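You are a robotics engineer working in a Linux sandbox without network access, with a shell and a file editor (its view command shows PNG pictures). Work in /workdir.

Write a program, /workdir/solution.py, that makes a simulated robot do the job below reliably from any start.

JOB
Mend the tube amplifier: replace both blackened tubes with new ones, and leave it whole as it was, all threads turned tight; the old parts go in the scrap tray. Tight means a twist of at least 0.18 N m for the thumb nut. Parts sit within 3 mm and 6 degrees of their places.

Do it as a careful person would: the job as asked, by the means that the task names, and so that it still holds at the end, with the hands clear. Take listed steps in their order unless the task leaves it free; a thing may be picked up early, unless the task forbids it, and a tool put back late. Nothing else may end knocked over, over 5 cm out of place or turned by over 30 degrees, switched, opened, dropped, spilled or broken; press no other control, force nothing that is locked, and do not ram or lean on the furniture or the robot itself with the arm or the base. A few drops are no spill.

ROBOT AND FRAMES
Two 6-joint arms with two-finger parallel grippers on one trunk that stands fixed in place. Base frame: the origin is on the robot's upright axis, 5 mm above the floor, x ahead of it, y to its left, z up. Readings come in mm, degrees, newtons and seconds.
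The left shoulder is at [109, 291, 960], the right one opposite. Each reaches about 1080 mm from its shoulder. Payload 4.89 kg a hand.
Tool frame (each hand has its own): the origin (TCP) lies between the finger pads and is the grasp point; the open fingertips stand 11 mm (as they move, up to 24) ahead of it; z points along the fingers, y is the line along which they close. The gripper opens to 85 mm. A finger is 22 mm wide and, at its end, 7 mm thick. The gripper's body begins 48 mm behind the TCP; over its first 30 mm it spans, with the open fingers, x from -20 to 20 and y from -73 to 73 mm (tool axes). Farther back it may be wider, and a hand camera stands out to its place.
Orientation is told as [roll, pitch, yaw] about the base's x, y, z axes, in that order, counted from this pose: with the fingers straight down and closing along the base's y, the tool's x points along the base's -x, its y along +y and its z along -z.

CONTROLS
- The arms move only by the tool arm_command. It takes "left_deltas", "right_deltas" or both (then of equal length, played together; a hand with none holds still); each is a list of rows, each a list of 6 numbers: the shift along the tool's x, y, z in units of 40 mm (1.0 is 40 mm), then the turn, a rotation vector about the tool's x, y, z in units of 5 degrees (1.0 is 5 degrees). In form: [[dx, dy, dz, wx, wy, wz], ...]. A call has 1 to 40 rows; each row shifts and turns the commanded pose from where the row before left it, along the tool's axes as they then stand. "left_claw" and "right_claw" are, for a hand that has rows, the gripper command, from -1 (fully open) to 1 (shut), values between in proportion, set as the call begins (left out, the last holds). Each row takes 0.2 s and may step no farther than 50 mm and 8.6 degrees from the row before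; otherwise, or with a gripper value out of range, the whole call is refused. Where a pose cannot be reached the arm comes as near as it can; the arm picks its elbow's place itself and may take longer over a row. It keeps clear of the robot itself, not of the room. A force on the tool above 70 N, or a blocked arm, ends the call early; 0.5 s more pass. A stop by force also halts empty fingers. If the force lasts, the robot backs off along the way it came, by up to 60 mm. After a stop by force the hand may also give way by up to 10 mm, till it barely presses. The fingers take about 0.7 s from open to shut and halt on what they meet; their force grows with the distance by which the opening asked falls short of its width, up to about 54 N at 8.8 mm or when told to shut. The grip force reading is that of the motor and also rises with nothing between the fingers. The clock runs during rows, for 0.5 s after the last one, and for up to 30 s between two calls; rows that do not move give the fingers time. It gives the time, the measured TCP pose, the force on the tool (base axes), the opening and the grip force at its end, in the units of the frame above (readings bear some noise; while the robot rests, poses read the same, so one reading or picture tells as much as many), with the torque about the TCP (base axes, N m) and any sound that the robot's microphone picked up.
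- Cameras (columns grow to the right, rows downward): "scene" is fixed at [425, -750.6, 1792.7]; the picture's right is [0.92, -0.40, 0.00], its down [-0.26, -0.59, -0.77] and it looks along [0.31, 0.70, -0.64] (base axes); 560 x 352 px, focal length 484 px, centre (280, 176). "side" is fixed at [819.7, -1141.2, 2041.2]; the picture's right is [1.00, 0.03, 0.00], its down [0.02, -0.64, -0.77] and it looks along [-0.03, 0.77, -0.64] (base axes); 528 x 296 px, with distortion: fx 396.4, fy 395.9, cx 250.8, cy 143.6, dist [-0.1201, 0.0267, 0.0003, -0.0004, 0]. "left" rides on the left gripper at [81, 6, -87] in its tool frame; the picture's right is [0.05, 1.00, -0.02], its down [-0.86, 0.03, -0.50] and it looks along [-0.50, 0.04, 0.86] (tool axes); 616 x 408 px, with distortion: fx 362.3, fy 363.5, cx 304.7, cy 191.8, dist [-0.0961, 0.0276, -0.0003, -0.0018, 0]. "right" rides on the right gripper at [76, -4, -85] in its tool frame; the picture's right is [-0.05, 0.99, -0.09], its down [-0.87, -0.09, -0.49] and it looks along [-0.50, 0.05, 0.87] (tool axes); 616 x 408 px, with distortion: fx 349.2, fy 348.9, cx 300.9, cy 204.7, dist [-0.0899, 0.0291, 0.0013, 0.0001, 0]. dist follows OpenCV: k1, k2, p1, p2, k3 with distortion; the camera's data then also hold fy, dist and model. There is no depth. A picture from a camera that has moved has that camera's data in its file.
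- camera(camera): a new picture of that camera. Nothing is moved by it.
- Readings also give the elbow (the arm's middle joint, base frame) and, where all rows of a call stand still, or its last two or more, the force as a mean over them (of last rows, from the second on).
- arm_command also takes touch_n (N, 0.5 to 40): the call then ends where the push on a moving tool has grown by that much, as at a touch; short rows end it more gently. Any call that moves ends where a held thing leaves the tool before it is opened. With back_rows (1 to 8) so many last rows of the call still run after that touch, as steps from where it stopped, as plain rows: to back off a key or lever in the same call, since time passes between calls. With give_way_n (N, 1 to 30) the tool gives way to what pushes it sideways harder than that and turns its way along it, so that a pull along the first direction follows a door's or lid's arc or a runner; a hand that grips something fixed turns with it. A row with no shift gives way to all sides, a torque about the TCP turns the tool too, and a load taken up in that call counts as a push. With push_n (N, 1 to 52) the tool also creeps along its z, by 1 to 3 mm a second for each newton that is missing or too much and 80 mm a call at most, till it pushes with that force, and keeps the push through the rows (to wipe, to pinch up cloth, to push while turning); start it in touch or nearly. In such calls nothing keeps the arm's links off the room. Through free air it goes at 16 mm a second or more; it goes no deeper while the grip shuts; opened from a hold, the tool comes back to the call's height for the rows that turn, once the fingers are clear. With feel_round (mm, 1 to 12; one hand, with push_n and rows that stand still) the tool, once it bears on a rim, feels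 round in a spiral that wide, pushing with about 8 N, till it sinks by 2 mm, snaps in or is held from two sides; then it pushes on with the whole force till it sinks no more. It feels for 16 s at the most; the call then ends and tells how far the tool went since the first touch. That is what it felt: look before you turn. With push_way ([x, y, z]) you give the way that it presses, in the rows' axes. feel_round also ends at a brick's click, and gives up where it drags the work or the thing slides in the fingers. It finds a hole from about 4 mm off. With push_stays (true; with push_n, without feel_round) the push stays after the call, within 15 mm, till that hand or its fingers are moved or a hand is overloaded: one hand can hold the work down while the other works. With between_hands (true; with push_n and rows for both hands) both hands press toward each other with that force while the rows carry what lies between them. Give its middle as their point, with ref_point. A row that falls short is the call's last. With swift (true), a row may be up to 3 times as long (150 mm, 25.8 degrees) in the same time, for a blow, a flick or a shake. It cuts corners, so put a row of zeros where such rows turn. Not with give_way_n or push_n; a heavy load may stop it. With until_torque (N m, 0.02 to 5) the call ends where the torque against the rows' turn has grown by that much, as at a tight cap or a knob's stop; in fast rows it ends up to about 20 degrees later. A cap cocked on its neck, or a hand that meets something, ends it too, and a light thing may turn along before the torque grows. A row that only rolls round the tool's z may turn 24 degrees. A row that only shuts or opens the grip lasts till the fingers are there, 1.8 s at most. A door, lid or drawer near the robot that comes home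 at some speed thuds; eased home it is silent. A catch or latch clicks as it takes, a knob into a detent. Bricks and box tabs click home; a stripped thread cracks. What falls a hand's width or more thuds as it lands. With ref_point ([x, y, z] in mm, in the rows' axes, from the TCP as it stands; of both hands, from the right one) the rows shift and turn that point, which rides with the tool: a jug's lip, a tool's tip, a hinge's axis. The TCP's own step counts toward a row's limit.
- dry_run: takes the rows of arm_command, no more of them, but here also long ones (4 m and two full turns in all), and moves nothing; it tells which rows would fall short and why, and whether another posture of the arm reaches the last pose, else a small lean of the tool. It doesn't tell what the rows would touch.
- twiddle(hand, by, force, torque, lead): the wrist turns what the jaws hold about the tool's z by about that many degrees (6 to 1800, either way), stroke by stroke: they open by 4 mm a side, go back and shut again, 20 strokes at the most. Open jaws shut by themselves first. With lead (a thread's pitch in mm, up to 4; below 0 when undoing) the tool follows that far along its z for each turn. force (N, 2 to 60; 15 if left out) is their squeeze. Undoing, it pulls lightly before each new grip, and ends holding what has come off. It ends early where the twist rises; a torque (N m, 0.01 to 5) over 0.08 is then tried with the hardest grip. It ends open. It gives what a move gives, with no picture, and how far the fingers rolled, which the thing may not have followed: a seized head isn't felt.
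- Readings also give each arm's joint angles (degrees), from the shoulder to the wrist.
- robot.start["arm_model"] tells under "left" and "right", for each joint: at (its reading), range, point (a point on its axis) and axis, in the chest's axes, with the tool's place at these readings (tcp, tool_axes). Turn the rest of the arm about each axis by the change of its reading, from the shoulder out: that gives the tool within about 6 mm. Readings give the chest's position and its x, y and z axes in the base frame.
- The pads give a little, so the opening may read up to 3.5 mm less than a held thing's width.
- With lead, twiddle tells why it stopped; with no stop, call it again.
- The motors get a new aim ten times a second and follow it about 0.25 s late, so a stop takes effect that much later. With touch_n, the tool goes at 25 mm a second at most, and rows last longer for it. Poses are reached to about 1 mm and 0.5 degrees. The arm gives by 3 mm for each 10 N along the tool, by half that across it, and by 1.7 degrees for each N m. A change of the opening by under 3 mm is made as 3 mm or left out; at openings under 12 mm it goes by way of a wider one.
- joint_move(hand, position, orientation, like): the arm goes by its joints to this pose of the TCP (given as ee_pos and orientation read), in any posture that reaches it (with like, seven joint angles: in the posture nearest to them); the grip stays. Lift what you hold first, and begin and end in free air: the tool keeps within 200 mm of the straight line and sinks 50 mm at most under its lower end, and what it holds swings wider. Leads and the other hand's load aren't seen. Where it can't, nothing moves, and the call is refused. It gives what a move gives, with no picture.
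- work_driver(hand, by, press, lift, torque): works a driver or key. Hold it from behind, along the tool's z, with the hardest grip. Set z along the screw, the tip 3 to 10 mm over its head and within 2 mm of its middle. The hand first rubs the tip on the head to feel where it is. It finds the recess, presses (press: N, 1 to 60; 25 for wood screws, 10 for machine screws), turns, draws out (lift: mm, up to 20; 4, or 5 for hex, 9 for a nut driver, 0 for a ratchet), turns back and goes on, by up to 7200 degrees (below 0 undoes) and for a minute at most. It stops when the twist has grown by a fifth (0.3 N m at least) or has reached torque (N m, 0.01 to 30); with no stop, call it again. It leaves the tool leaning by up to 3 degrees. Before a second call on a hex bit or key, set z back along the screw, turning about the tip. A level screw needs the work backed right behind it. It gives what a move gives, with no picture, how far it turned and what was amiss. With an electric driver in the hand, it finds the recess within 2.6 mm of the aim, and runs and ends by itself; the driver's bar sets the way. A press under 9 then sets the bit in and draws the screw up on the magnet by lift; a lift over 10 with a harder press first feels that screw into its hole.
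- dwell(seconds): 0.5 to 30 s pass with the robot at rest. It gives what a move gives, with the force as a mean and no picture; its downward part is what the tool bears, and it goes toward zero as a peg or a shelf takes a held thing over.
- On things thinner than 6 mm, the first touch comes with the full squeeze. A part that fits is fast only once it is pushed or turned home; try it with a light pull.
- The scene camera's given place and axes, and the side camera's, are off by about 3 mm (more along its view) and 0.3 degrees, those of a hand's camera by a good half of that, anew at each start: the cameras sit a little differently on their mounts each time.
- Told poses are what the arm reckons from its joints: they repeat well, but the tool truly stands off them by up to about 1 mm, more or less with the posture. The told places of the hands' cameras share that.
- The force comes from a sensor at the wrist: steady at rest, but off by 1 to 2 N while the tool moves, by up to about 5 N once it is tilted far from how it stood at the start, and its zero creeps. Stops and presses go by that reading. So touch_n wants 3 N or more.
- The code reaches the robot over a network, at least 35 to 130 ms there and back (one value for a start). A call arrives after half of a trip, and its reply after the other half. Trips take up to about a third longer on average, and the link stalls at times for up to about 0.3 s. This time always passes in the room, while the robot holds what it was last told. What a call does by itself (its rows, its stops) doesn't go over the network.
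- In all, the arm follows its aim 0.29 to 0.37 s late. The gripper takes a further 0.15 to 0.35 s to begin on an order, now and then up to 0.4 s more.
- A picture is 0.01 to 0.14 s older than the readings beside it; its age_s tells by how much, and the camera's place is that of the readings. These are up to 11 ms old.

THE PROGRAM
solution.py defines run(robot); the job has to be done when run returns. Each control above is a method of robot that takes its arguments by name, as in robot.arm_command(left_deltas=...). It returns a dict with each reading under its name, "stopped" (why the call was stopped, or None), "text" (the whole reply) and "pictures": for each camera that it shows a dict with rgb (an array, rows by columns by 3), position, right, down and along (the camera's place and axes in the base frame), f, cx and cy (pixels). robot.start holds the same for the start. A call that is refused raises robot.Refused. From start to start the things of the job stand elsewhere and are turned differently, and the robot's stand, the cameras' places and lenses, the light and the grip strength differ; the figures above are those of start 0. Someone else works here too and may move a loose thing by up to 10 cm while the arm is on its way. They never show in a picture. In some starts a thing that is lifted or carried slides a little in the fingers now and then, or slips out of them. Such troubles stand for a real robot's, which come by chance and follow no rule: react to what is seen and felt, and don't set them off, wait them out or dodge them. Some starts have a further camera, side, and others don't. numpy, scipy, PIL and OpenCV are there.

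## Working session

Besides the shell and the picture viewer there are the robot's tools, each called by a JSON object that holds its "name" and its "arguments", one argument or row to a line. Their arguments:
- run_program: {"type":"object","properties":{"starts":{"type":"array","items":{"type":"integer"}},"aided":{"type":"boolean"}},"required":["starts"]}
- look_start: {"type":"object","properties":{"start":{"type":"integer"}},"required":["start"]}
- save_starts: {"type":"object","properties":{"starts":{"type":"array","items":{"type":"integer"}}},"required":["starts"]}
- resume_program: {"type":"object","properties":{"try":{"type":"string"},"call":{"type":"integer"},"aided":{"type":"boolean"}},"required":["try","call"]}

Start 0 reads:
time_s: 0.0
left_ee_pos: [540.2, 459.6, 1151.0]
left_orientation: [0.0, 0.0, 0.0]
left_wrist_force: [-0.1, -0.1, -0.2]
left_wrist_torque: [0.02, -0.02, 0.0]
left_width: 85.3
left_grip_force: 0.0
left_joint angles: [-20.9, -3.9, 0.0, 92.6, 88.6, 90.0, -20.9]
left_elbow: [35.1, 403.1, 1383.9]
right_ee_pos: [462.3, -106.6, 1185.4]
right_orientation: [0.0, 0.0, 0.0]
right_wrist_force: [0.0, 0.2, -0.2]
right_wrist_torque: [-0.02, 0.0, 0.0]
right_width: 85.3
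right_grip_force: 0.1
right_joint angles: [22.7, 0.3, 0.0, 83.5, 83.8, 90.0, 22.7]
right_elbow: [58.9, -412.8, 1385.0]
chest position: [0.0, -0.0, 960.1]
chest axes: [[1.0, -0.0004, 0.0], [0.0004, 1.0, 0.0], [0.0, 0.0, 1.0]]
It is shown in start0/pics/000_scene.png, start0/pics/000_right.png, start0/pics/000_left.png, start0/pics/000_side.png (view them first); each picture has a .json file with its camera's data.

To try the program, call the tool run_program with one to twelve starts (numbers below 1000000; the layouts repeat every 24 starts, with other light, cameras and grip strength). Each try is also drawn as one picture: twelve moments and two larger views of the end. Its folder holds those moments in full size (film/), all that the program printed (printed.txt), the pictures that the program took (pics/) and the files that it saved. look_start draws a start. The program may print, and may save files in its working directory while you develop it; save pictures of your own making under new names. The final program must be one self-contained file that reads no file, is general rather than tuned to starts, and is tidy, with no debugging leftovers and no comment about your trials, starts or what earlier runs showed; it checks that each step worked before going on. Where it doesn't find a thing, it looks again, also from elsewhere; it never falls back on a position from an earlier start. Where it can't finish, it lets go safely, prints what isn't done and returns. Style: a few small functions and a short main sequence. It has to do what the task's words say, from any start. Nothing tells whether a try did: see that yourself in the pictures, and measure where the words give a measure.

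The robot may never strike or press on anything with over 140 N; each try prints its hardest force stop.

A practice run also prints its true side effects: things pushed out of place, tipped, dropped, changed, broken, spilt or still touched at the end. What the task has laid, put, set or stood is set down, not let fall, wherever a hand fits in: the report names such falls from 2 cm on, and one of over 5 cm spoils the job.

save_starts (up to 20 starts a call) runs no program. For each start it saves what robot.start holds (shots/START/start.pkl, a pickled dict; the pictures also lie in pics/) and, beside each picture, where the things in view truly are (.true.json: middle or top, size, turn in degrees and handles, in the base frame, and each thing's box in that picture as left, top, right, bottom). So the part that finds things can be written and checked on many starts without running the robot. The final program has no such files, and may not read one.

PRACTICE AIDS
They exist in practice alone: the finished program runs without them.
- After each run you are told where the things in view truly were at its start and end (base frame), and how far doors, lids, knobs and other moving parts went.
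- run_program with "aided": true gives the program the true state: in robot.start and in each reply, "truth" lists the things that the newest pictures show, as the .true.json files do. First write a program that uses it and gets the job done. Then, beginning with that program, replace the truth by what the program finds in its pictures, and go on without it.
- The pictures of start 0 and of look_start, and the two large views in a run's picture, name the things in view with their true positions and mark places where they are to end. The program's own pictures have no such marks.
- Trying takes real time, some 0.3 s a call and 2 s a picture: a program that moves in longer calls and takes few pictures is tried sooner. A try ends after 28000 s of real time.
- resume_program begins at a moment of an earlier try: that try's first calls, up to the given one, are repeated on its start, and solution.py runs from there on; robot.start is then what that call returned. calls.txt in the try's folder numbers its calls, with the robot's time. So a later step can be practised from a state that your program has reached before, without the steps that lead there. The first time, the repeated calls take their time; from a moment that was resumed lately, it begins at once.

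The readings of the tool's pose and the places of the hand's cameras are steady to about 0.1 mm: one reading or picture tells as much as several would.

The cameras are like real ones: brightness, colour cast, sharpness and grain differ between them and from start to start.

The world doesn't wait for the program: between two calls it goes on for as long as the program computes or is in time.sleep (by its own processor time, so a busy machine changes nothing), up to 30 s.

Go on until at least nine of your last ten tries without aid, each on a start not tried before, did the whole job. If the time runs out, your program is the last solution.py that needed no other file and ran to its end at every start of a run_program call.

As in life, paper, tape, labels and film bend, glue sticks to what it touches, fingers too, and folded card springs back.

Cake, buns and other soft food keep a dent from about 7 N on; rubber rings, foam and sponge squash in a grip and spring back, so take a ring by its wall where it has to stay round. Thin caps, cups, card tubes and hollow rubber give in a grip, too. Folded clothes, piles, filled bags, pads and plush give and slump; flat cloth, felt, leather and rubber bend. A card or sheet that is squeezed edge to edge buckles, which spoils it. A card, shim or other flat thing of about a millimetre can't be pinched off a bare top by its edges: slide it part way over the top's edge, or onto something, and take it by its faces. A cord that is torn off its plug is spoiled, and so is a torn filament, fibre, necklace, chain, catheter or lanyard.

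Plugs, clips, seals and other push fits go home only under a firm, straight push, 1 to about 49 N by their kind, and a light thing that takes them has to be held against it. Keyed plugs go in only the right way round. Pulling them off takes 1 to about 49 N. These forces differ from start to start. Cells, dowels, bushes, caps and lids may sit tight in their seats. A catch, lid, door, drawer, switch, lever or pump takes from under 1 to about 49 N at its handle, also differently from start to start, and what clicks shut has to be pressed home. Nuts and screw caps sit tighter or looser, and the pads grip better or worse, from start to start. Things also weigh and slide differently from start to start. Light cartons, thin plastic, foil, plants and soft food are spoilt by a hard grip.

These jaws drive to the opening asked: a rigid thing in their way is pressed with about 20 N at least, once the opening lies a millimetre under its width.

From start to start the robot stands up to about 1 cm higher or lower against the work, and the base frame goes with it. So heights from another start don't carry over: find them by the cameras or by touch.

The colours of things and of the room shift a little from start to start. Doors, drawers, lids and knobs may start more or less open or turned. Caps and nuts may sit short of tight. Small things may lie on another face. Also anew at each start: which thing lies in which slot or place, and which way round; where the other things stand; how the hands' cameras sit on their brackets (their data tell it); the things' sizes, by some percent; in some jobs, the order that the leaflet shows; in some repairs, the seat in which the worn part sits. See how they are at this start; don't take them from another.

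```bash
cd /workdir; ls -laR . | head -50; cat start0/pics/*.json; nproc; python3 -c "import cv2, scipy, numpy; print(cv2.__version__, scipy.__version__, numpy.__version__)"
```

```text
.:
total 16
drwxr-xr-x  4 agent agent 4096 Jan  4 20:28 .
drwxr-xr-x 22 root  root  4096 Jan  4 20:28 ..
drwxr-xr-x  2 agent agent 4096 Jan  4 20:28 pics
drwxr-xr-x  3 agent agent 4096 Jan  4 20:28 start0

./pics:
total 8
drwxr-xr-x 2 agent agent 4096 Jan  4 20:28 .
drwxr-xr-x 4 agent agent 4096 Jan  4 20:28 ..

./start0:
total 12
drwxr-xr-x 3 agent agent 4096 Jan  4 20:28 .
drwxr-xr-x 4 agent agent 4096 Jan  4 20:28 ..
drwxr-xr-x 2 agent agent 4096 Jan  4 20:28 pics

./start0/pics:
total 1276
drwxr-xr-x 2 agent agent   4096 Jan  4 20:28 .
drwxr-xr-x 3 agent agent   4096 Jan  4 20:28 ..
-rw-r--r-- 1 agent agent    275 Jan  1  1970 000_left.json
-rw-r--r-- 1 agent agent 370692 Jan  1  1970 000_left.png
-rw-r--r-- 1 agent agent    274 Jan  1  1970 000_right.json
-rw-r--r-- 1 agent agent 326522 Jan  1  1970 000_right.png
-rw-r--r-- 1 agent agent    195 Jan  1  1970 000_scene.json
-rw-r--r-- 1 agent agent 321690 Jan  1  1970 000_scene.png
-rw-r--r-- 1 agent agent    276 Jan  1  1970 000_side.json
-rw-r--r-- 1 agent agent 255200 Jan  1  1970 000_side.png
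{"position": [460.8, 464.7, 1237.7], "right": [-0.0453, 0.9987, 0.0213], "down": [0.8631, 0.0285, 0.5041], "along": [0.503, 0.0412, -0.8634], "f": 362.3, "cx": 304.7, "cy": 191.8, "fy": 363.5, "dist": [-0.0961, 0.0276, -0.0003, -0.0018, 0], "model": "radial", "age_s": 0.046}{"position": [385.9, -110.7, 1272.6], "right": [0.0521, 0.995, 0.0861], "down": [0.8653, -0.0881, 0.4935], "along": [0.4986, 0.0487, -0.8654], "f": 349.2, "cx": 300.9, "cy": 204.7, "fy": 348.9, "dist": [-0.0899, 0.0291, 0.0013, 0.0001, 0], "model": "radial", "age_s": 0.053}{"position": [425.0, -750.6, 1792.7], "right": [0.9155, -0.4023, 0.0], "down": [-0.2586, -0.5886, -0.766], "along": [0.3081, 0.7013, -0.6429], "f": 483.6, "cx": 280.0, "cy": 176.0, "age_s": 0.03}{"position": [819.7, -1141.2, 2041.2], "right": [0.9994, 0.0341, 0.0], "down": [0.0218, -0.6385, -0.7693], "along": [-0.0263, 0.7689, -0.6389], "f": 396.4, "cx": 250.8, "cy": 143.6, "fy": 395.9, "dist": [-0.1201, 0.0267, 0.0003, -0.0004, 0], "model": "radial", "age_s": 0.026}2
4.12.0 1.16.1 2.3.5
```

View /workdir/start0/pics/000_scene.png

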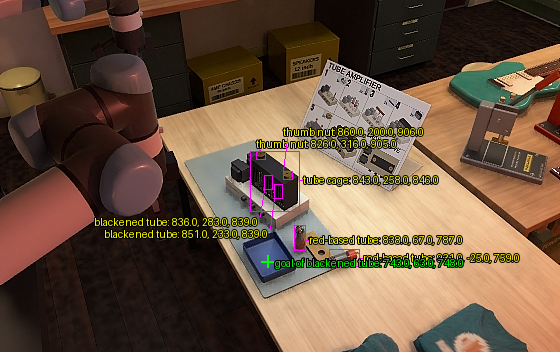

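View /workdir/start0/pics/000_right.png

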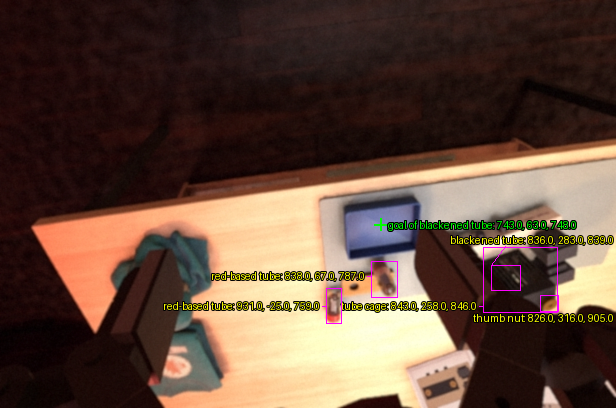

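View /workdir/start0/pics/000_left.png

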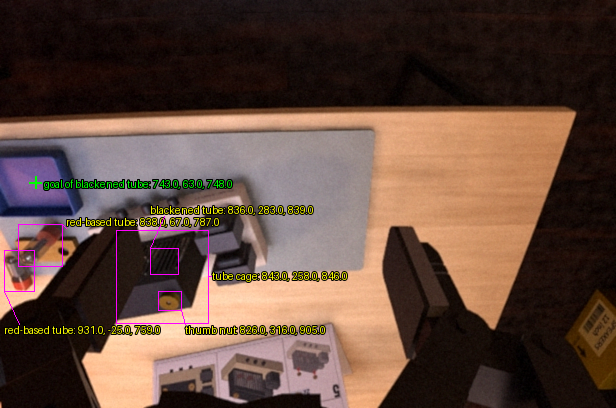

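View /workdir/start0/pics/000_side.png

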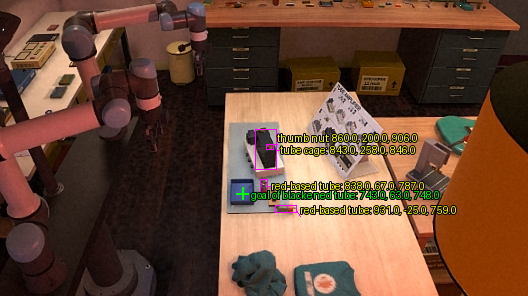

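{"name": "save_starts", "arguments": {
  "starts": [0,1,2,3,4,5,6,7,8,9,10,11,12,13,14,15,16,17,18,19]
}}

```text
shots/0: start.pkl, pics/000_scene.true.json, pics/000_right.true.json, pics/000_left.true.json, pics/000_side.true.json
shots/1: start.pkl, pics/000_scene.true.json, pics/000_right.true.json, pics/000_left.true.json, pics/000_side.true.json
shots/2: start.pkl, pics/000_scene.true.json, pics/000_right.true.json, pics/000_left.true.json, pics/000_side.true.json
start 3: the simulator could not run this start; take another
shots/4: start.pkl, pics/000_scene.true.json, pics/000_right.true.json, pics/000_left.true.json, pics/000_side.true.json
shots/5: start.pkl, pics/000_scene.true.json, pics/000_right.true.json, pics/000_left.true.json, pics/000_side.true.json
shots/6: start.pkl, pics/000_scene.true.json, pics/000_right.true.json, pics/000_left.true.json, pics/000_side.true.json
start 7: the simulator could not run this start; take another
start 8: the simulator could not run this start; take another
shots/9: start.pkl, pics/000_scene.true.json, pics/000_right.true.json, pics/000_left.true.json, pics/000_side.true.json
shots/10: start.pkl, pics/000_scene.true.json, pics/000_right.true.json, pics/000_left.true.json, pics/000_side.true.json
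shots/11: start.pkl, pics/000_scene.true.json, pics/000_right.true.json, pics/000_left.true.json, pics/000_side.true.json
shots/12: start.pkl, pics/000_scene.true.json, pics/000_right.true.json, pics/000_left.true.json, pics/000_side.true.json
shots/13: start.pkl, pics/000_scene.true.json, pics/000_right.true.json, pics/000_left.true.json, pics/000_side.true.json
shots/14: start.pkl, pics/000_scene.true.json, pics/000_right.true.json, pics/000_left.true.json, pics/000_side.true.json
shots/15: start.pkl, pics/000_scene.true.json, pics/000_right.true.json, pics/000_left.true.json, pics/000_side.true.json
shots/16: start.pkl, pics/000_scene.true.json, pics/000_right.true.json, pics/000_left.true.json, pics/000_side.true.json
shots/17: start.pkl, pics/000_scene.true.json, pics/000_right.true.json, pics/000_left.true.json, pics/000_side.true.json
shots/18: start.pkl, pics/000_scene.true.json, pics/000_right.true.json, pics/000_left.true.json, pics/000_side.true.json
shots/19: start.pkl, pics/000_scene.true.json, pics/000_right.true.json, pics/000_left.true.json, pics/000_side.true.json
```

```bash
cd /workdir; ls -R shots | head -40; cat shots/0/pics/*scene.true.json
```

```text
shots:
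0
1
10
11
12
13
14
15
16
17
18
19
2
4
5
6
9

shots/0:
pics
start.pkl

shots/0/pics:
000_left.json
000_left.png
000_left.true.json
000_right.json
000_right.png
000_right.true.json
000_scene.json
000_scene.png
000_scene.true.json
000_side.json
000_side.png
000_side.true.json

shots/1:
pics
start.pkl
{"time_s": 0.0, "things": [{"name": "tube cage", "centre": [843.0, 258.0, 846.0], "size": [157.0, 54.0, 105.0], "yaw": -73.0, "tilt": 0, "foot_top_z": [794.0, 899.0], "box": [250, 151, 299, 211]}, {"name": "red-based tube", "centre": [838.0, 67.0, 787.0], "size": [31.0, 31.0, 87.0], "yaw": -53.0, "tilt": 0, "foot_top_z": [744.0, 831.0], "box": [294, 225, 305, 250]}, {"name": "red-based tube", "centre": [931.0, -25.0, 759.0], "size": [31.0, 31.0, 87.0], "yaw": -101.0, "tilt": 91, "foot_top_z": [740.0, 777.0], "box": [329, 249, 359, 266]}, {"name": "thumb nut", "centre": [826.0, 316.0, 905.0], "size": [26.0, 26.0, 13.0], "yaw": -73.0, "tilt": 0, "foot_top_z": [899.0, 911.0], "box": [256, 151, 265, 159]}, {"name": "thumb nut", "centre": [860.0, 200.0, 906.0], "size": [26.0, 26.0, 13.0], "yaw": -165.0, "tilt": 0, "foot_top_z": [899.0, 912.0], "box": [283, 171, 292, 179]}, {"name": "blackened tube", "centre": [836.0, 283.0, 839.0], "size": [31.0, 31.0, 87.0], "yaw": -73.0, "tilt": 0, "foot_top_z": [795.0, 882.0], "box": [264, 175, 272, 189]}, {"name": "blackened tube", "centre": [851.0, 233.0, 839.0], "size": [31.0, 31.0, 87.0], "yaw": -73.0, "tilt": 0, "foot_top_z": [795.0, 882.0], "box": [274, 184, 282, 198]}, {"name": "scrap tray", "top": [743.0, 63.0, 748.0], "size": [123.0, 95.0], "yaw": 93.0}]}
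```

```bash
cd /workdir; cat > dump.py <<'E'
import json,glob,pickle,sys,os
for s in sorted(map(int,os.listdir('shots'))):
    d=pickle.load(open(f'shots/{s}/start.pkl','rb'))
    print('==',s,d['left_ee_pos'],d['right_ee_pos'],d['chest position'],[(k,v['rgb'].shape[:2],round(v['f'])) for k,v in d['pictures'].items()], d['pictures']['scene']['position'])
    for t in json.load(open(f'shots/{s}/pics/000_scene.true.json'))['things']:
        print('   ',{k:v for k,v in t.items() if k!='box'}.values())
E
python3 dump.py; python3 -c "
import pickle
d=pickle.load(open('shots/0/start.pkl','rb'))
for k,v in d.items():
    if k!='pictures': print(k,':',v)
print({k:v for k,v in d['pictures']['left'].items() if k!='rgb'})
"
```

```text
== 0 [540.2, 459.6, 1151.0] [462.3, -106.6, 1185.4] [0.0, -0.0, 960.1] [('scene', (352, 560), 484), ('right', (408, 616), 349), ('left', (408, 616), 362), ('side', (296, 528), 396)] [ 425.  -750.6 1792.7]
    dict_values(['tube cage', [843.0, 258.0, 846.0], [157.0, 54.0, 105.0], -73.0, 0, [794.0, 899.0]])
    dict_values(['red-based tube', [838.0, 67.0, 787.0], [31.0, 31.0, 87.0], -53.0, 0, [744.0, 831.0]])
    dict_values(['red-based tube', [931.0, -25.0, 759.0], [31.0, 31.0, 87.0], -101.0, 91, [740.0, 777.0]])
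    dict_values(['thumb nut', [826.0, 316.0, 905.0], [26.0, 26.0, 13.0], -73.0, 0, [899.0, 911.0]])
    dict_values(['thumb nut', [860.0, 200.0, 906.0], [26.0, 26.0, 13.0], -165.0, 0, [899.0, 912.0]])
    dict_values(['blackened tube', [836.0, 283.0, 839.0], [31.0, 31.0, 87.0], -73.0, 0, [795.0, 882.0]])
    dict_values(['blackened tube', [851.0, 233.0, 839.0], [31.0, 31.0, 87.0], -73.0, 0, [795.0, 882.0]])
    dict_values(['scrap tray', [743.0, 63.0, 748.0], [123.0, 95.0], 93.0])
== 1 [554.4, 579.2, 1143.1] [385.3, 46.4, 1189.9] [0.0, 0.3, 960.1] [('scene', (352, 560), 484), ('right', (408, 616), 414), ('left', (408, 616), 408), ('side', (296, 528), 392)] [ 251.2 -556.7 1811.6]
    dict_values(['tube cage', [771.0, 392.0, 846.0], [153.0, 53.0, 102.0], -102.0, 0, [795.0, 897.0]])
    dict_values(['red-based tube', [891.0, 345.0, 761.0], [30.0, 30.0, 85.0], -103.0, 91, [745.0, 777.0]])
    dict_values(['red-based tube', [884.0, 3.0, 753.0], [30.0, 30.0, 85.0], -75.0, 91, [731.0, 774.0]])
    dict_values(['thumb nut', [784.0, 449.0, 905.0], [25.0, 25.0, 12.0], -57.0, 0, [899.0, 911.0]])
    dict_values(['thumb nut', [758.0, 335.0, 905.0], [25.0, 25.0, 12.0], -27.0, 0, [899.0, 911.0]])
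    dict_values(['blackened tube', [776.0, 417.0, 839.0], [30.0, 30.0, 85.0], -102.0, 0, [796.0, 881.0]])
    dict_values(['blackened tube', [765.0, 367.0, 839.0], [30.0, 30.0, 85.0], -102.0, 0, [796.0, 881.0]])
    dict_values(['scrap tray', [713.0, 212.0, 750.0], [125.0, 98.0], -103.0])
    dict_values(['amplifier chassis', [774.0, 430.0, 827.0], [245.0, 143.0, 161.0], -102.0, 0, [746.0, 907.0]])
== 2 [620.4, 317.5, 1105.6] [529.3, -185.2, 1137.2] [-0.0, -0.1, 960.0] [('scene', (352, 560), 484), ('right', (408, 616), 382), ('left', (408, 616), 363), ('side', (296, 528), 302)] [ 757.3  551.2 1705.2]
    dict_values(['tube cage', [855.0, 86.0, 844.0], [151.0, 52.0, 101.0], -113.0, 0, [794.0, 895.0]])
    dict_values(['red-based tube', [1068.0, -90.0, 752.0], [30.0, 30.0, 84.0], -1.0, 91, [730.0, 774.0]])
    dict_values(['red-based tube', [924.0, -142.0, 760.0], [30.0, 30.0, 84.0], 90.0, 91, [744.0, 776.0]])
    dict_values(['thumb nut', [878.0, 139.0, 901.0], [25.0, 25.0, 12.0], -162.0, 0, [895.0, 907.0]])
    dict_values(['thumb nut', [832.0, 33.0, 901.0], [25.0, 25.0, 12.0], -112.0, 0, [895.0, 908.0]])
    dict_values(['blackened tube', [865.0, 109.0, 837.0], [30.0, 30.0, 84.0], -113.0, 0, [795.0, 879.0]])
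    dict_values(['blackened tube', [845.0, 63.0, 837.0], [30.0, 30.0, 84.0], -113.0, 0, [795.0, 879.0]])
    dict_values(['scrap tray', [767.0, -170.0, 749.0], [126.0, 107.0], -126.0])
    dict_values(['amplifier chassis', [865.0, 122.0, 825.0], [242.0, 142.0, 159.0], -113.0, 0, [745.0, 905.0]])
== 4 [512.6, 320.1, 1137.4] [456.9, -127.3, 1191.0] [0.1, 0.1, 960.0] [('scene', (352, 560), 412), ('right', (408, 616), 401), ('left', (408, 616), 387), ('side', (296, 528), 381)] [ 492.3 -642.3 1451.4]
    dict_values(['tube cage', [870.0, 170.0, 852.0], [162.0, 56.0, 108.0], -75.0, 0, [798.0, 905.0]])
    dict_values(['red-based tube', [942.0, -53.0, 761.0], [32.0, 32.0, 90.0], 175.0, 91, [742.0, 780.0]])
    dict_values(['red-based tube', [927.0, -146.0, 761.0], [32.0, 32.0, 90.0], -125.0, 93, [742.0, 780.0]])
    dict_values(['thumb nut', [855.0, 230.0, 912.0], [27.0, 27.0, 13.0], 122.0, 0, [906.0, 919.0]])
    dict_values(['thumb nut', [886.0, 110.0, 912.0], [27.0, 27.0, 13.0], -75.0, 0, [905.0, 918.0]])
    dict_values(['blackened tube', [863.0, 196.0, 844.0], [32.0, 32.0, 90.0], -75.0, 0, [799.0, 889.0]])
    dict_values(['blackened tube', [877.0, 144.0, 844.0], [32.0, 32.0, 90.0], -75.0, 0, [799.0, 889.0]])
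    dict_values(['scrap tray', [773.0, -60.0, 749.0], [118.0, 100.0], -66.0])
== 5 [510.0, 499.3, 1123.9] [474.1, -17.7, 1175.9] [0.3, 0.0, 960.0] [('scene', (352, 560), 484), ('right', (408, 616), 345), ('left', (408, 616), 346), ('side', (296, 528), 381)] [ 690.9  933.3 1496.4]
    dict_values(['tube cage', [759.0, 245.0, 854.0], [159.0, 55.0, 106.0], -89.0, 0, [801.0, 908.0]])
    dict_values(['red-based tube', [813.0, 127.0, 766.0], [31.0, 31.0, 88.0], -157.0, 91, [749.0, 782.0]])
    dict_values(['red-based tube', [797.0, -65.0, 757.0], [31.0, 31.0, 88.0], -177.0, 91, [740.0, 774.0]])
    dict_values(['thumb nut', [757.0, 306.0, 916.0], [27.0, 27.0, 13.0], -143.0, 0, [909.0, 922.0]])
    dict_values(['thumb nut', [760.0, 184.0, 915.0], [27.0, 27.0, 13.0], -22.0, 0, [909.0, 921.0]])
    dict_values(['blackened tube', [758.0, 272.0, 847.0], [31.0, 31.0, 88.0], -89.0, 0, [802.0, 891.0]])
    dict_values(['blackened tube', [759.0, 219.0, 847.0], [31.0, 31.0, 88.0], -89.0, 0, [802.0, 891.0]])
    dict_values(['scrap tray', [692.0, 67.0, 754.0], [111.0, 101.0], -94.0])
== 6 [357.9, 515.4, 1128.9] [381.5, 70.7, 1134.9] [0.0, 0.1, 960.0] [('scene', (352, 560), 445), ('right', (408, 616), 368), ('left', (408, 616), 362), ('side', (296, 528), 385)] [ 452.7 -327.9 1630. ]
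    dict_values(['tube cage', [706.0, 427.0, 851.0], [156.0, 54.0, 104.0], -79.0, 0, [799.0, 903.0]])
    dict_values(['red-based tube', [863.0, 295.0, 762.0], [31.0, 31.0, 87.0], -4.0, 103, [737.0, 786.0]])
    dict_values(['red-based tube', [831.0, 121.0, 760.0], [31.0, 31.0, 87.0], -85.0, 83, [739.0, 781.0]])
    dict_values(['thumb nut', [695.0, 486.0, 910.0], [26.0, 26.0, 13.0], 131.0, 0, [904.0, 916.0]])
    dict_values(['thumb nut', [717.0, 368.0, 911.0], [26.0, 26.0, 13.0], 47.0, 0, [905.0, 917.0]])
    dict_values(['blackened tube', [701.0, 452.0, 844.0], [31.0, 31.0, 87.0], -79.0, 0, [800.0, 887.0]])
    dict_values(['blackened tube', [711.0, 401.0, 844.0], [31.0, 31.0, 87.0], -79.0, 0, [800.0, 887.0]])
    dict_values(['scrap tray', [674.0, 207.0, 753.0], [112.0, 96.0], 52.0])
== 9 [532.6, 397.1, 1123.6] [462.6, -105.6, 1179.3] [-0.0, 0.1, 960.0] [('scene', (352, 560), 440), ('right', (408, 616), 404), ('left', (408, 616), 372), ('side', (296, 528), 381)] [ 501.  -355.4 1689.4]
    dict_values(['tube cage', [818.0, 255.0, 845.0], [158.0, 55.0, 105.0], -88.0, 0, [792.0, 897.0]])
    dict_values(['red-based tube', [929.0, 50.0, 756.0], [31.0, 31.0, 88.0], 23.0, 91, [737.0, 775.0]])
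    dict_values(['red-based tube', [854.0, -33.0, 755.0], [31.0, 31.0, 88.0], -160.0, 90, [738.0, 773.0]])
    dict_values(['thumb nut', [816.0, 316.0, 905.0], [26.0, 26.0, 13.0], -110.0, 0, [899.0, 912.0]])
    dict_values(['thumb nut', [820.0, 195.0, 904.0], [26.0, 26.0, 13.0], -88.0, 0, [897.0, 910.0]])
    dict_values(['blackened tube', [817.0, 282.0, 837.0], [31.0, 31.0, 88.0], -88.0, 0, [793.0, 881.0]])
    dict_values(['blackened tube', [819.0, 229.0, 837.0], [31.0, 31.0, 88.0], -88.0, 0, [793.0, 881.0]])
    dict_values(['scrap tray', [761.0, 29.0, 745.0], [115.0, 96.0], 161.0])
== 10 [526.9, 321.9, 1140.0] [473.1, -36.5, 1113.8] [0.0, 0.1, 960.0] [('scene', (352, 560), 474), ('right', (408, 616), 376), ('left', (408, 616), 412), ('side', (296, 528), 389)] [ 840.6  836.4 1479.8]
    dict_values(['tube cage', [908.0, 263.0, 858.0], [158.0, 55.0, 105.0], -103.0, 0, [805.0, 910.0]])
    dict_values(['red-based tube', [946.0, 69.0, 770.0], [31.0, 31.0, 88.0], 66.0, 91, [753.0, 786.0]])
    dict_values(['red-based tube', [773.0, -143.0, 761.0], [31.0, 31.0, 88.0], -122.0, 91, [743.0, 779.0]])
    dict_values(['thumb nut', [922.0, 321.0, 918.0], [26.0, 26.0, 13.0], -43.0, 0, [911.0, 924.0]])
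    dict_values(['thumb nut', [894.0, 204.0, 917.0], [26.0, 26.0, 13.0], 2.0, 0, [911.0, 923.0]])
    dict_values(['blackened tube', [914.0, 288.0, 850.0], [31.0, 31.0, 88.0], -103.0, 0, [806.0, 894.0]])
    dict_values(['blackened tube', [902.0, 237.0, 850.0], [31.0, 31.0, 88.0], -103.0, 0, [806.0, 894.0]])
    dict_values(['scrap tray', [762.0, 88.0, 759.0], [128.0, 93.0], 167.0])
== 11 [512.7, 226.2, 1107.6] [536.6, -163.3, 1167.4] [-0.1, -0.1, 960.0] [('scene', (352, 560), 484), ('right', (408, 616), 380), ('left', (408, 616), 332), ('side', (296, 528), 350)] [ 524.   474.2 1661. ]
    dict_values(['tube cage', [873.0, 80.0, 846.0], [150.0, 52.0, 100.0], -94.0, 0, [796.0, 896.0]])
    dict_values(['red-based tube', [838.0, -93.0, 789.0], [30.0, 30.0, 83.0], -13.0, 0, [748.0, 831.0]])
    dict_values(['red-based tube', [842.0, -223.0, 754.0], [30.0, 30.0, 83.0], 174.0, 91, [736.0, 772.0]])
    dict_values(['thumb nut', [877.0, 138.0, 903.0], [25.0, 25.0, 12.0], 77.0, 0, [897.0, 909.0]])
    dict_values(['thumb nut', [870.0, 23.0, 903.0], [25.0, 25.0, 12.0], 143.0, 0, [897.0, 909.0]])
    dict_values(['blackened tube', [875.0, 105.0, 839.0], [30.0, 30.0, 83.0], -94.0, 0, [797.0, 880.0]])
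    dict_values(['blackened tube', [872.0, 55.0, 839.0], [30.0, 30.0, 83.0], -94.0, 0, [797.0, 880.0]])
    dict_values(['scrap tray', [751.0, -98.0, 752.0], [111.0, 103.0], 80.0])
== 12 [493.6, 511.3, 1122.5] [472.1, -36.3, 1149.6] [-0.1, 0.1, 960.0] [('scene', (352, 560), 410), ('right', (408, 616), 364), ('left', (408, 616), 424), ('side', (296, 528), 377)] [ 620.6 -467.9 1494.1]
    dict_values(['tube cage', [764.0, 325.0, 854.0], [159.0, 55.0, 106.0], -89.0, 0, [801.0, 907.0]])
    dict_values(['red-based tube', [890.0, 145.0, 764.0], [32.0, 32.0, 89.0], -113.0, 90, [746.0, 782.0]])
    dict_values(['red-based tube', [865.0, 46.0, 765.0], [32.0, 32.0, 89.0], 95.0, 91, [748.0, 783.0]])
    dict_values(['thumb nut', [763.0, 386.0, 914.0], [27.0, 27.0, 13.0], 17.0, 0, [908.0, 920.0]])
    dict_values(['thumb nut', [765.0, 264.0, 914.0], [27.0, 27.0, 13.0], -89.0, 0, [907.0, 920.0]])
    dict_values(['blackened tube', [764.0, 351.0, 846.0], [32.0, 32.0, 89.0], -89.0, 0, [802.0, 891.0]])
    dict_values(['blackened tube', [764.0, 298.0, 846.0], [32.0, 32.0, 89.0], -89.0, 0, [802.0, 891.0]])
    dict_values(['scrap tray', [696.0, 122.0, 754.0], [121.0, 103.0], 68.0])
    dict_values(['amplifier chassis', [757.0, 364.0, 834.0], [256.0, 150.0, 168.0], -89.0, 0, [750.0, 918.0]])
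== 13 [378.1, 524.7, 1125.6] [387.6, 27.1, 1190.9] [-0.1, 0.1, 960.0] [('scene', (352, 560), 398), ('right', (408, 616), 361), ('left', (408, 616), 415), ('side', (296, 528), 377)] [-266.5  588.9 1670.7]
    dict_values(['tube cage', [509.0, 738.0, 840.0], [151.0, 52.0, 100.0], -45.0, 0, [789.0, 890.0]])
    dict_values(['red-based tube', [580.0, 632.0, 755.0], [30.0, 30.0, 84.0], 159.0, 91, [737.0, 773.0]])
    dict_values(['red-based tube', [741.0, 718.0, 747.0], [30.0, 30.0, 84.0], -99.0, 91, [729.0, 766.0]])
    dict_values(['thumb nut', [469.0, 779.0, 896.0], [25.0, 25.0, 12.0], 120.0, 0, [890.0, 902.0]])
    dict_values(['thumb nut', [550.0, 697.0, 896.0], [25.0, 25.0, 12.0], -45.0, 0, [890.0, 902.0]])
    dict_values(['blackened tube', [492.0, 756.0, 832.0], [30.0, 30.0, 84.0], -45.0, 0, [790.0, 874.0]])
    dict_values(['blackened tube', [527.0, 720.0, 832.0], [30.0, 30.0, 84.0], -45.0, 0, [790.0, 874.0]])
    dict_values(['scrap tray', [614.0, 511.0, 745.0], [112.0, 107.0], -125.0])
    dict_values(['amplifier chassis', [479.0, 761.0, 821.0], [242.0, 141.0, 159.0], -45.0, 0, [741.0, 900.0]])
    dict_values(['scrap tray', [614.0, 511.0, 757.0], [121.0, 118.0, 32.0], -125.0, 0, [741.0, 773.0]])
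== 14 [543.2, 503.4, 1178.0] [556.4, -69.3, 1105.2] [0.1, 0.1, 960.3] [('scene', (352, 560), 484), ('right', (408, 616), 350), ('left', (408, 616), 418), ('side', (296, 528), 354)] [ 709.7  933.2 1598.9]
    dict_values(['tube cage', [828.0, 338.0, 860.0], [160.0, 55.0, 106.0], -105.0, 0, [806.0, 913.0]])
    dict_values(['red-based tube', [1084.0, 324.0, 762.0], [32.0, 32.0, 89.0], 3.0, 91, [740.0, 784.0]])
    dict_values(['red-based tube', [866.0, 69.0, 771.0], [32.0, 32.0, 89.0], 19.0, 91, [754.0, 788.0]])
    dict_values(['thumb nut', [844.0, 397.0, 920.0], [27.0, 27.0, 13.0], -28.0, 0, [914.0, 927.0]])
    dict_values(['thumb nut', [812.0, 279.0, 920.0], [27.0, 27.0, 13.0], -144.0, 0, [914.0, 927.0]])
    dict_values(['blackened tube', [835.0, 363.0, 852.0], [32.0, 32.0, 89.0], -105.0, 0, [808.0, 896.0]])
    dict_values(['blackened tube', [821.0, 312.0, 852.0], [32.0, 32.0, 89.0], -105.0, 0, [808.0, 896.0]])
    dict_values(['scrap tray', [743.0, 180.0, 759.0], [128.0, 104.0], -104.0])
    dict_values(['teal band t-shirt', [742.0, -235.0, 778.0], [[777.0, -357.0, 754.0], [836.0, -289.0, 748.0], [683.0, -128.0, 750.0], [647.0, -173.0, 750.0]], 857.0, [[663.0, -231.0, 748.0], [736.0, -230.0, 748.0], [781.0, -338.0, 747.0], [696.0, -152.0, 747.0]], 0.2, [823.0, -266.0, 751.0]])
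== 15 [543.6, 479.4, 1161.8] [474.1, 5.8, 1130.6] [0.0, -0.1, 960.1] [('scene', (352, 560), 475), ('right', (408, 616), 384), ('left', (408, 616), 341), ('side', (296, 528), 389)] [ 801.1  880.4 1676.4]
    dict_values(['tube cage', [888.0, 360.0, 859.0], [162.0, 56.0, 108.0], -115.0, 0, [805.0, 913.0]])
    dict_values(['red-based tube', [979.0, 253.0, 769.0], [32.0, 32.0, 90.0], -117.0, 91, [752.0, 786.0]])
    dict_values(['red-based tube', [922.0, 61.0, 769.0], [32.0, 32.0, 90.0], 3.0, 92, [752.0, 786.0]])
    dict_values(['thumb nut', [914.0, 416.0, 920.0], [27.0, 27.0, 13.0], -174.0, 0, [914.0, 927.0]])
    dict_values(['thumb nut', [861.0, 304.0, 919.0], [27.0, 27.0, 13.0], -115.0, 0, [913.0, 926.0]])
    dict_values(['blackened tube', [899.0, 384.0, 851.0], [32.0, 32.0, 90.0], -115.0, 0, [806.0, 896.0]])
    dict_values(['blackened tube', [876.0, 336.0, 851.0], [32.0, 32.0, 90.0], -115.0, 0, [806.0, 896.0]])
    dict_values(['scrap tray', [765.0, 36.0, 755.0], [112.0, 96.0], 43.0])
== 16 [571.1, 419.6, 1187.9] [467.0, -82.1, 1190.9] [0.1, 0.0, 960.2] [('scene', (352, 560), 394), ('right', (408, 616), 352), ('left', (408, 616), 401), ('side', (296, 528), 381)] [ 545.  -529.4 1567.3]
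    dict_values(['tube cage', [848.0, 155.0, 864.0], [161.0, 56.0, 107.0], -93.0, 0, [810.0, 918.0]])
    dict_values(['red-based tube', [875.0, 1.0, 774.0], [32.0, 32.0, 89.0], 142.0, 91, [757.0, 791.0]])
    dict_values(['red-based tube', [878.0, -94.0, 774.0], [32.0, 32.0, 89.0], -112.0, 91, [757.0, 791.0]])
    dict_values(['thumb nut', [851.0, 216.0, 924.0], [27.0, 27.0, 13.0], -93.0, 0, [918.0, 931.0]])
    dict_values(['thumb nut', [844.0, 93.0, 924.0], [27.0, 27.0, 13.0], -93.0, 0, [918.0, 931.0]])
    dict_values(['blackened tube', [846.0, 128.0, 856.0], [32.0, 32.0, 89.0], -93.0, 0, [811.0, 901.0]])
    dict_values(['scrap tray', [722.0, -39.0, 762.0], [126.0, 102.0], 51.0])
== 17 [514.0, 222.8, 1179.6] [545.4, -130.4, 1158.6] [-0.0, 0.0, 960.1] [('scene', (352, 560), 484), ('right', (408, 616), 345), ('left', (408, 616), 401), ('side', (296, 528), 373)] [ 713.2  711.7 1481.2]
    dict_values(['tube cage', [812.0, 112.0, 849.0], [151.0, 52.0, 101.0], -94.0, 0, [799.0, 900.0]])
    dict_values(['red-based tube', [905.0, -22.0, 761.0], [30.0, 30.0, 84.0], 54.0, 83, [740.0, 781.0]])
    dict_values(['red-based tube', [853.0, -129.0, 765.0], [30.0, 30.0, 84.0], 176.0, 91, [747.0, 783.0]])
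    dict_values(['thumb nut', [816.0, 169.0, 906.0], [25.0, 25.0, 12.0], -94.0, 0, [899.0, 912.0]])
    dict_values(['thumb nut', [808.0, 54.0, 906.0], [25.0, 25.0, 12.0], -94.0, 0, [899.0, 912.0]])
    dict_values(['blackened tube', [814.0, 137.0, 842.0], [30.0, 30.0, 84.0], -94.0, 0, [800.0, 884.0]])
    dict_values(['blackened tube', [810.0, 87.0, 842.0], [30.0, 30.0, 84.0], -94.0, 0, [800.0, 884.0]])
    dict_values(['scrap tray', [689.0, -54.0, 754.0], [122.0, 105.0], 101.0])
    dict_values(['scrap tray', [689.0, -54.0, 765.0], [132.0, 116.0, 29.0], 101.0, 0, [751.0, 780.0]])
== 18 [513.7, 224.9, 1205.2] [635.6, -251.0, 1115.0] [-0.1, -0.2, 959.9] [('scene', (352, 560), 484), ('right', (408, 616), 329), ('left', (408, 616), 385), ('side', (296, 528), 323)] [ 489.4  557.3 1601.7]
    dict_values(['tube cage', [814.0, 118.0, 856.0], [151.0, 52.0, 101.0], -110.0, 0, [806.0, 906.0]])
    dict_values(['red-based tube', [928.0, -58.0, 768.0], [30.0, 30.0, 84.0], -102.0, 100, [741.0, 794.0]])
    dict_values(['red-based tube', [829.0, -193.0, 763.0], [30.0, 30.0, 84.0], -151.0, 91, [745.0, 781.0]])
    dict_values(['thumb nut', [833.0, 172.0, 912.0], [25.0, 25.0, 12.0], -110.0, 0, [906.0, 918.0]])
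    dict_values(['thumb nut', [795.0, 63.0, 913.0], [25.0, 25.0, 12.0], 144.0, 0, [907.0, 919.0]])
    dict_values(['blackened tube', [822.0, 142.0, 849.0], [30.0, 30.0, 84.0], -110.0, 0, [807.0, 891.0]])
    dict_values(['blackened tube', [805.0, 94.0, 849.0], [30.0, 30.0, 84.0], -110.0, 0, [807.0, 891.0]])
    dict_values(['scrap tray', [723.0, -29.0, 761.0], [113.0, 102.0], 83.0])
    dict_values(['teal band t-shirt', [673.0, -438.0, 781.0], [[695.0, -563.0, 757.0], [760.0, -503.0, 750.0], [625.0, -326.0, 752.0], [585.0, -367.0, 753.0]], 860.0, [[595.0, -426.0, 750.0], [667.0, -433.0, 750.0], [701.0, -545.0, 750.0], [636.0, -352.0, 750.0]], 0.2, [750.0, -478.0, 754.0]])
    dict_values(['scrap tray', [723.0, -29.0, 771.0], [122.0, 113.0, 28.0], 83.0, 0, [757.0, 785.0]])
== 19 [525.8, 468.5, 1119.3] [557.9, 57.0, 1095.8] [-0.1, -0.0, 960.0] [('scene', (352, 560), 474), ('right', (408, 616), 422), ('left', (408, 616), 360), ('side', (296, 528), 320)] [ 525.8  972.5 1417.2]
    dict_values(['tube cage', [739.0, 363.0, 842.0], [154.0, 53.0, 103.0], -63.0, 0, [791.0, 893.0]])
    dict_values(['red-based tube', [926.0, 261.0, 747.0], [30.0, 30.0, 86.0], 103.0, 91, [725.0, 770.0]])
    dict_values(['red-based tube', [843.0, -6.0, 748.0], [30.0, 30.0, 86.0], -97.0, 91, [730.0, 766.0]])
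    dict_values(['thumb nut', [712.0, 415.0, 900.0], [26.0, 26.0, 12.0], -63.0, 0, [893.0, 906.0]])
    dict_values(['thumb nut', [766.0, 310.0, 901.0], [26.0, 26.0, 12.0], 152.0, 0, [895.0, 907.0]])
    dict_values(['blackened tube', [727.0, 385.0, 835.0], [30.0, 30.0, 86.0], -63.0, 0, [792.0, 877.0]])
    dict_values(['blackened tube', [750.0, 340.0, 835.0], [30.0, 30.0, 86.0], -63.0, 0, [792.0, 877.0]])
    dict_values(['scrap tray', [733.0, 154.0, 746.0], [128.0, 99.0], 25.0])
    dict_values(['amplifier chassis', [716.0, 394.0, 823.0], [247.0, 144.0, 163.0], -63.0, 0, [741.0, 904.0]])
    dict_values(['scrap tray', [733.0, 154.0, 757.0], [138.0, 109.0, 31.0], 25.0, 0, [741.0, 773.0]])
    dict_values(['repair board', [715.0, 403.0, 744.0], [627.0, 266.0, 22.0], -75.0, 0, [733.0, 755.0]])
stopped : None
text : time_s: 0.0
left_ee_pos: [540.2, 459.6, 1151.0]
left_orientation: [0.0, 0.0, 0.0]
left_wrist_force: [-0.1, -0.1, -0.2]
left_wrist_torque: [0.02, -0.02, 0.0]
left_width: 85.3
left_grip_force: 0.0
left_joint angles: [-20.9, -3.9, 0.0, 92.6, 88.6, 90.0, -20.9]
left_elbow: [35.1, 403.1, 1383.9]
right_ee_pos: [462.3, -106.6, 1185.4]
right_orientation: [0.0, 0.0, 0.0]
right_wrist_force: [0.0, 0.2, -0.2]
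right_wrist_torque: [-0.02, 0.0, 0.0]
right_width: 85.3
right_grip_force: 0.1
right_joint angles: [22.7, 0.3, 0.0, 83.5, 83.8, 90.0, 22.7]
right_elbow: [58.9, -412.8, 1385.0]
chest position: [0.0, -0.0, 960.1]
chest axes: [[1.0, -0.0004, 0.0], [0.0004, 1.0, 0.0], [0.0, 0.0, 1.0]]
time_s : 0.0
left_ee_pos : [540.2, 459.6, 1151.0]
left_orientation : [0.0, 0.0, 0.0]
left_wrist_force : [-0.1, -0.1, -0.2]
left_wrist_torque : [0.02, -0.02, 0.0]
left_width : 85.3
left_grip_force : 0.0
left_joint angles : [-20.9, -3.9, 0.0, 92.6, 88.6, 90.0, -20.9]
left_elbow : [35.1, 403.1, 1383.9]
right_ee_pos : [462.3, -106.6, 1185.4]
right_orientation : [0.0, 0.0, 0.0]
right_wrist_force : [0.0, 0.2, -0.2]
right_wrist_torque : [-0.02, 0.0, 0.0]
right_width : 85.3
right_grip_force : 0.1
right_joint angles : [22.7, 0.3, 0.0, 83.5, 83.8, 90.0, 22.7]
right_elbow : [58.9, -412.8, 1385.0]
chest position : [0.0, -0.0, 960.1]
chest axes : [[1.0, -0.0004, 0.0], [0.0004, 1.0, 0.0], [0.0, 0.0, 1.0]]
arm_model : {'left': {'at': [-20.89, -3.93, 0.01, 92.61, 88.64, 89.98, -20.92], 'range': [[-170.0, 170.0], [-95.0, 112.0], [0.0, 0.0], [2.0, 164.0], [-66.0, 273.0], [-170.0, 170.0], [-175.0, 175.0]], 'point': [[60.0, 420.0, 0.0], [109.2, 291.1, 0.0], [109.2, 291.1, 0.0], [35.3, 403.1, 424.0], [401.4, 542.8, 433.1], [446.7, 424.2, 433.1], [540.1, 459.8, 333.0]], 'axis': [[0.0, 0.0, -1.0], [-0.3566, 0.9342, 0.0], [0.0, 0.0, 0.0], [-0.3566, 0.9342, 0.0], [0.3566, -0.9342, 0.0], [0.9343, 0.3566, -0.0006], [0.0005, 0.0005, 1.0]], 'slides': [False, False, False, False, False, False, False], 'tcp': [540.0, 459.7, 190.9], 'tool_axes': [[-1.0, 0.0005, 0.0005], [0.0005, 1.0, -0.0005], [-0.0005, -0.0005, -1.0]]}, 'right': {'at': [22.72, 0.33, 0.0, 83.48, 83.84, 89.99, 22.73], 'range': [[-170.0, 170.0], [-95.0, 112.0],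 [0.0, 0.0], [2.0, 164.0], [-66.0, 273.0], [-170.0, 170.0], [-175.0, 175.0]], 'point': [[60.0, -420.0, 0.0], [6.7, -292.7, 0.0], [6.7, -292.7, 0.0], [59.5, -412.6, 425.0], [419.0, -262.1, 467.3], [369.9, -144.9, 467.3], [462.2, -106.3, 367.4]], 'axis': [[0.0, 0.0, 1.0], [-0.3862, 0.9224, 0.0], [0.0, 0.0, 0.0], [-0.3862, 0.9224, 0.0], [0.3862, -0.9224, 0.0], [-0.9224, -0.3862, -0.0007], [0.0006, 0.0004, -1.0]], 'slides': [False, False, False, False, False, False, False], 'tcp': [462.3, -106.2, 225.3], 'tool_axes': [[-1.0, 0.0002, -0.0006], [0.0002, 1.0, 0.0004], [0.0006, 0.0004, -1.0]]}}
{'position': array([ 460.8,  464.7, 1237.7]), 'right': array([-0.0453,  0.9987,  0.0213]), 'down': array([0.8631, 0.0285, 0.5041]), 'along': array([ 0.503 ,  0.0412, -0.8634]), 'f': 362.3, 'cx': 304.7, 'cy': 191.8, 'fy': 363.5, 'dist': array([-0.0961,  0.0276, -0.0003, -0.0018,  0.    ]), 'model': 'radial', 'age_s': 0.046}
```

```bash
cd /workdir; mkdir -p v; python3 -c "
import cv2,os,numpy as np
ss=sorted(map(int,os.listdir('shots')))
ims=[cv2.resize(cv2.imread(f'shots/{s}/pics/000_scene.png'),(560,352)) for s in ss]
for s,i in zip(ss,ims): cv2.putText(i,str(s),(5,20),0,0.7,(0,255,0),2)
ims.append(ims[0]*0)
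for k in range(2):
    cv2.imwrite(f'v/sc{k}.png',np.vstack([np.hstack(ims[k*9+r*3:k*9+r*3+3]) for r in range(3)]))
"
```

```text
(no output)
```

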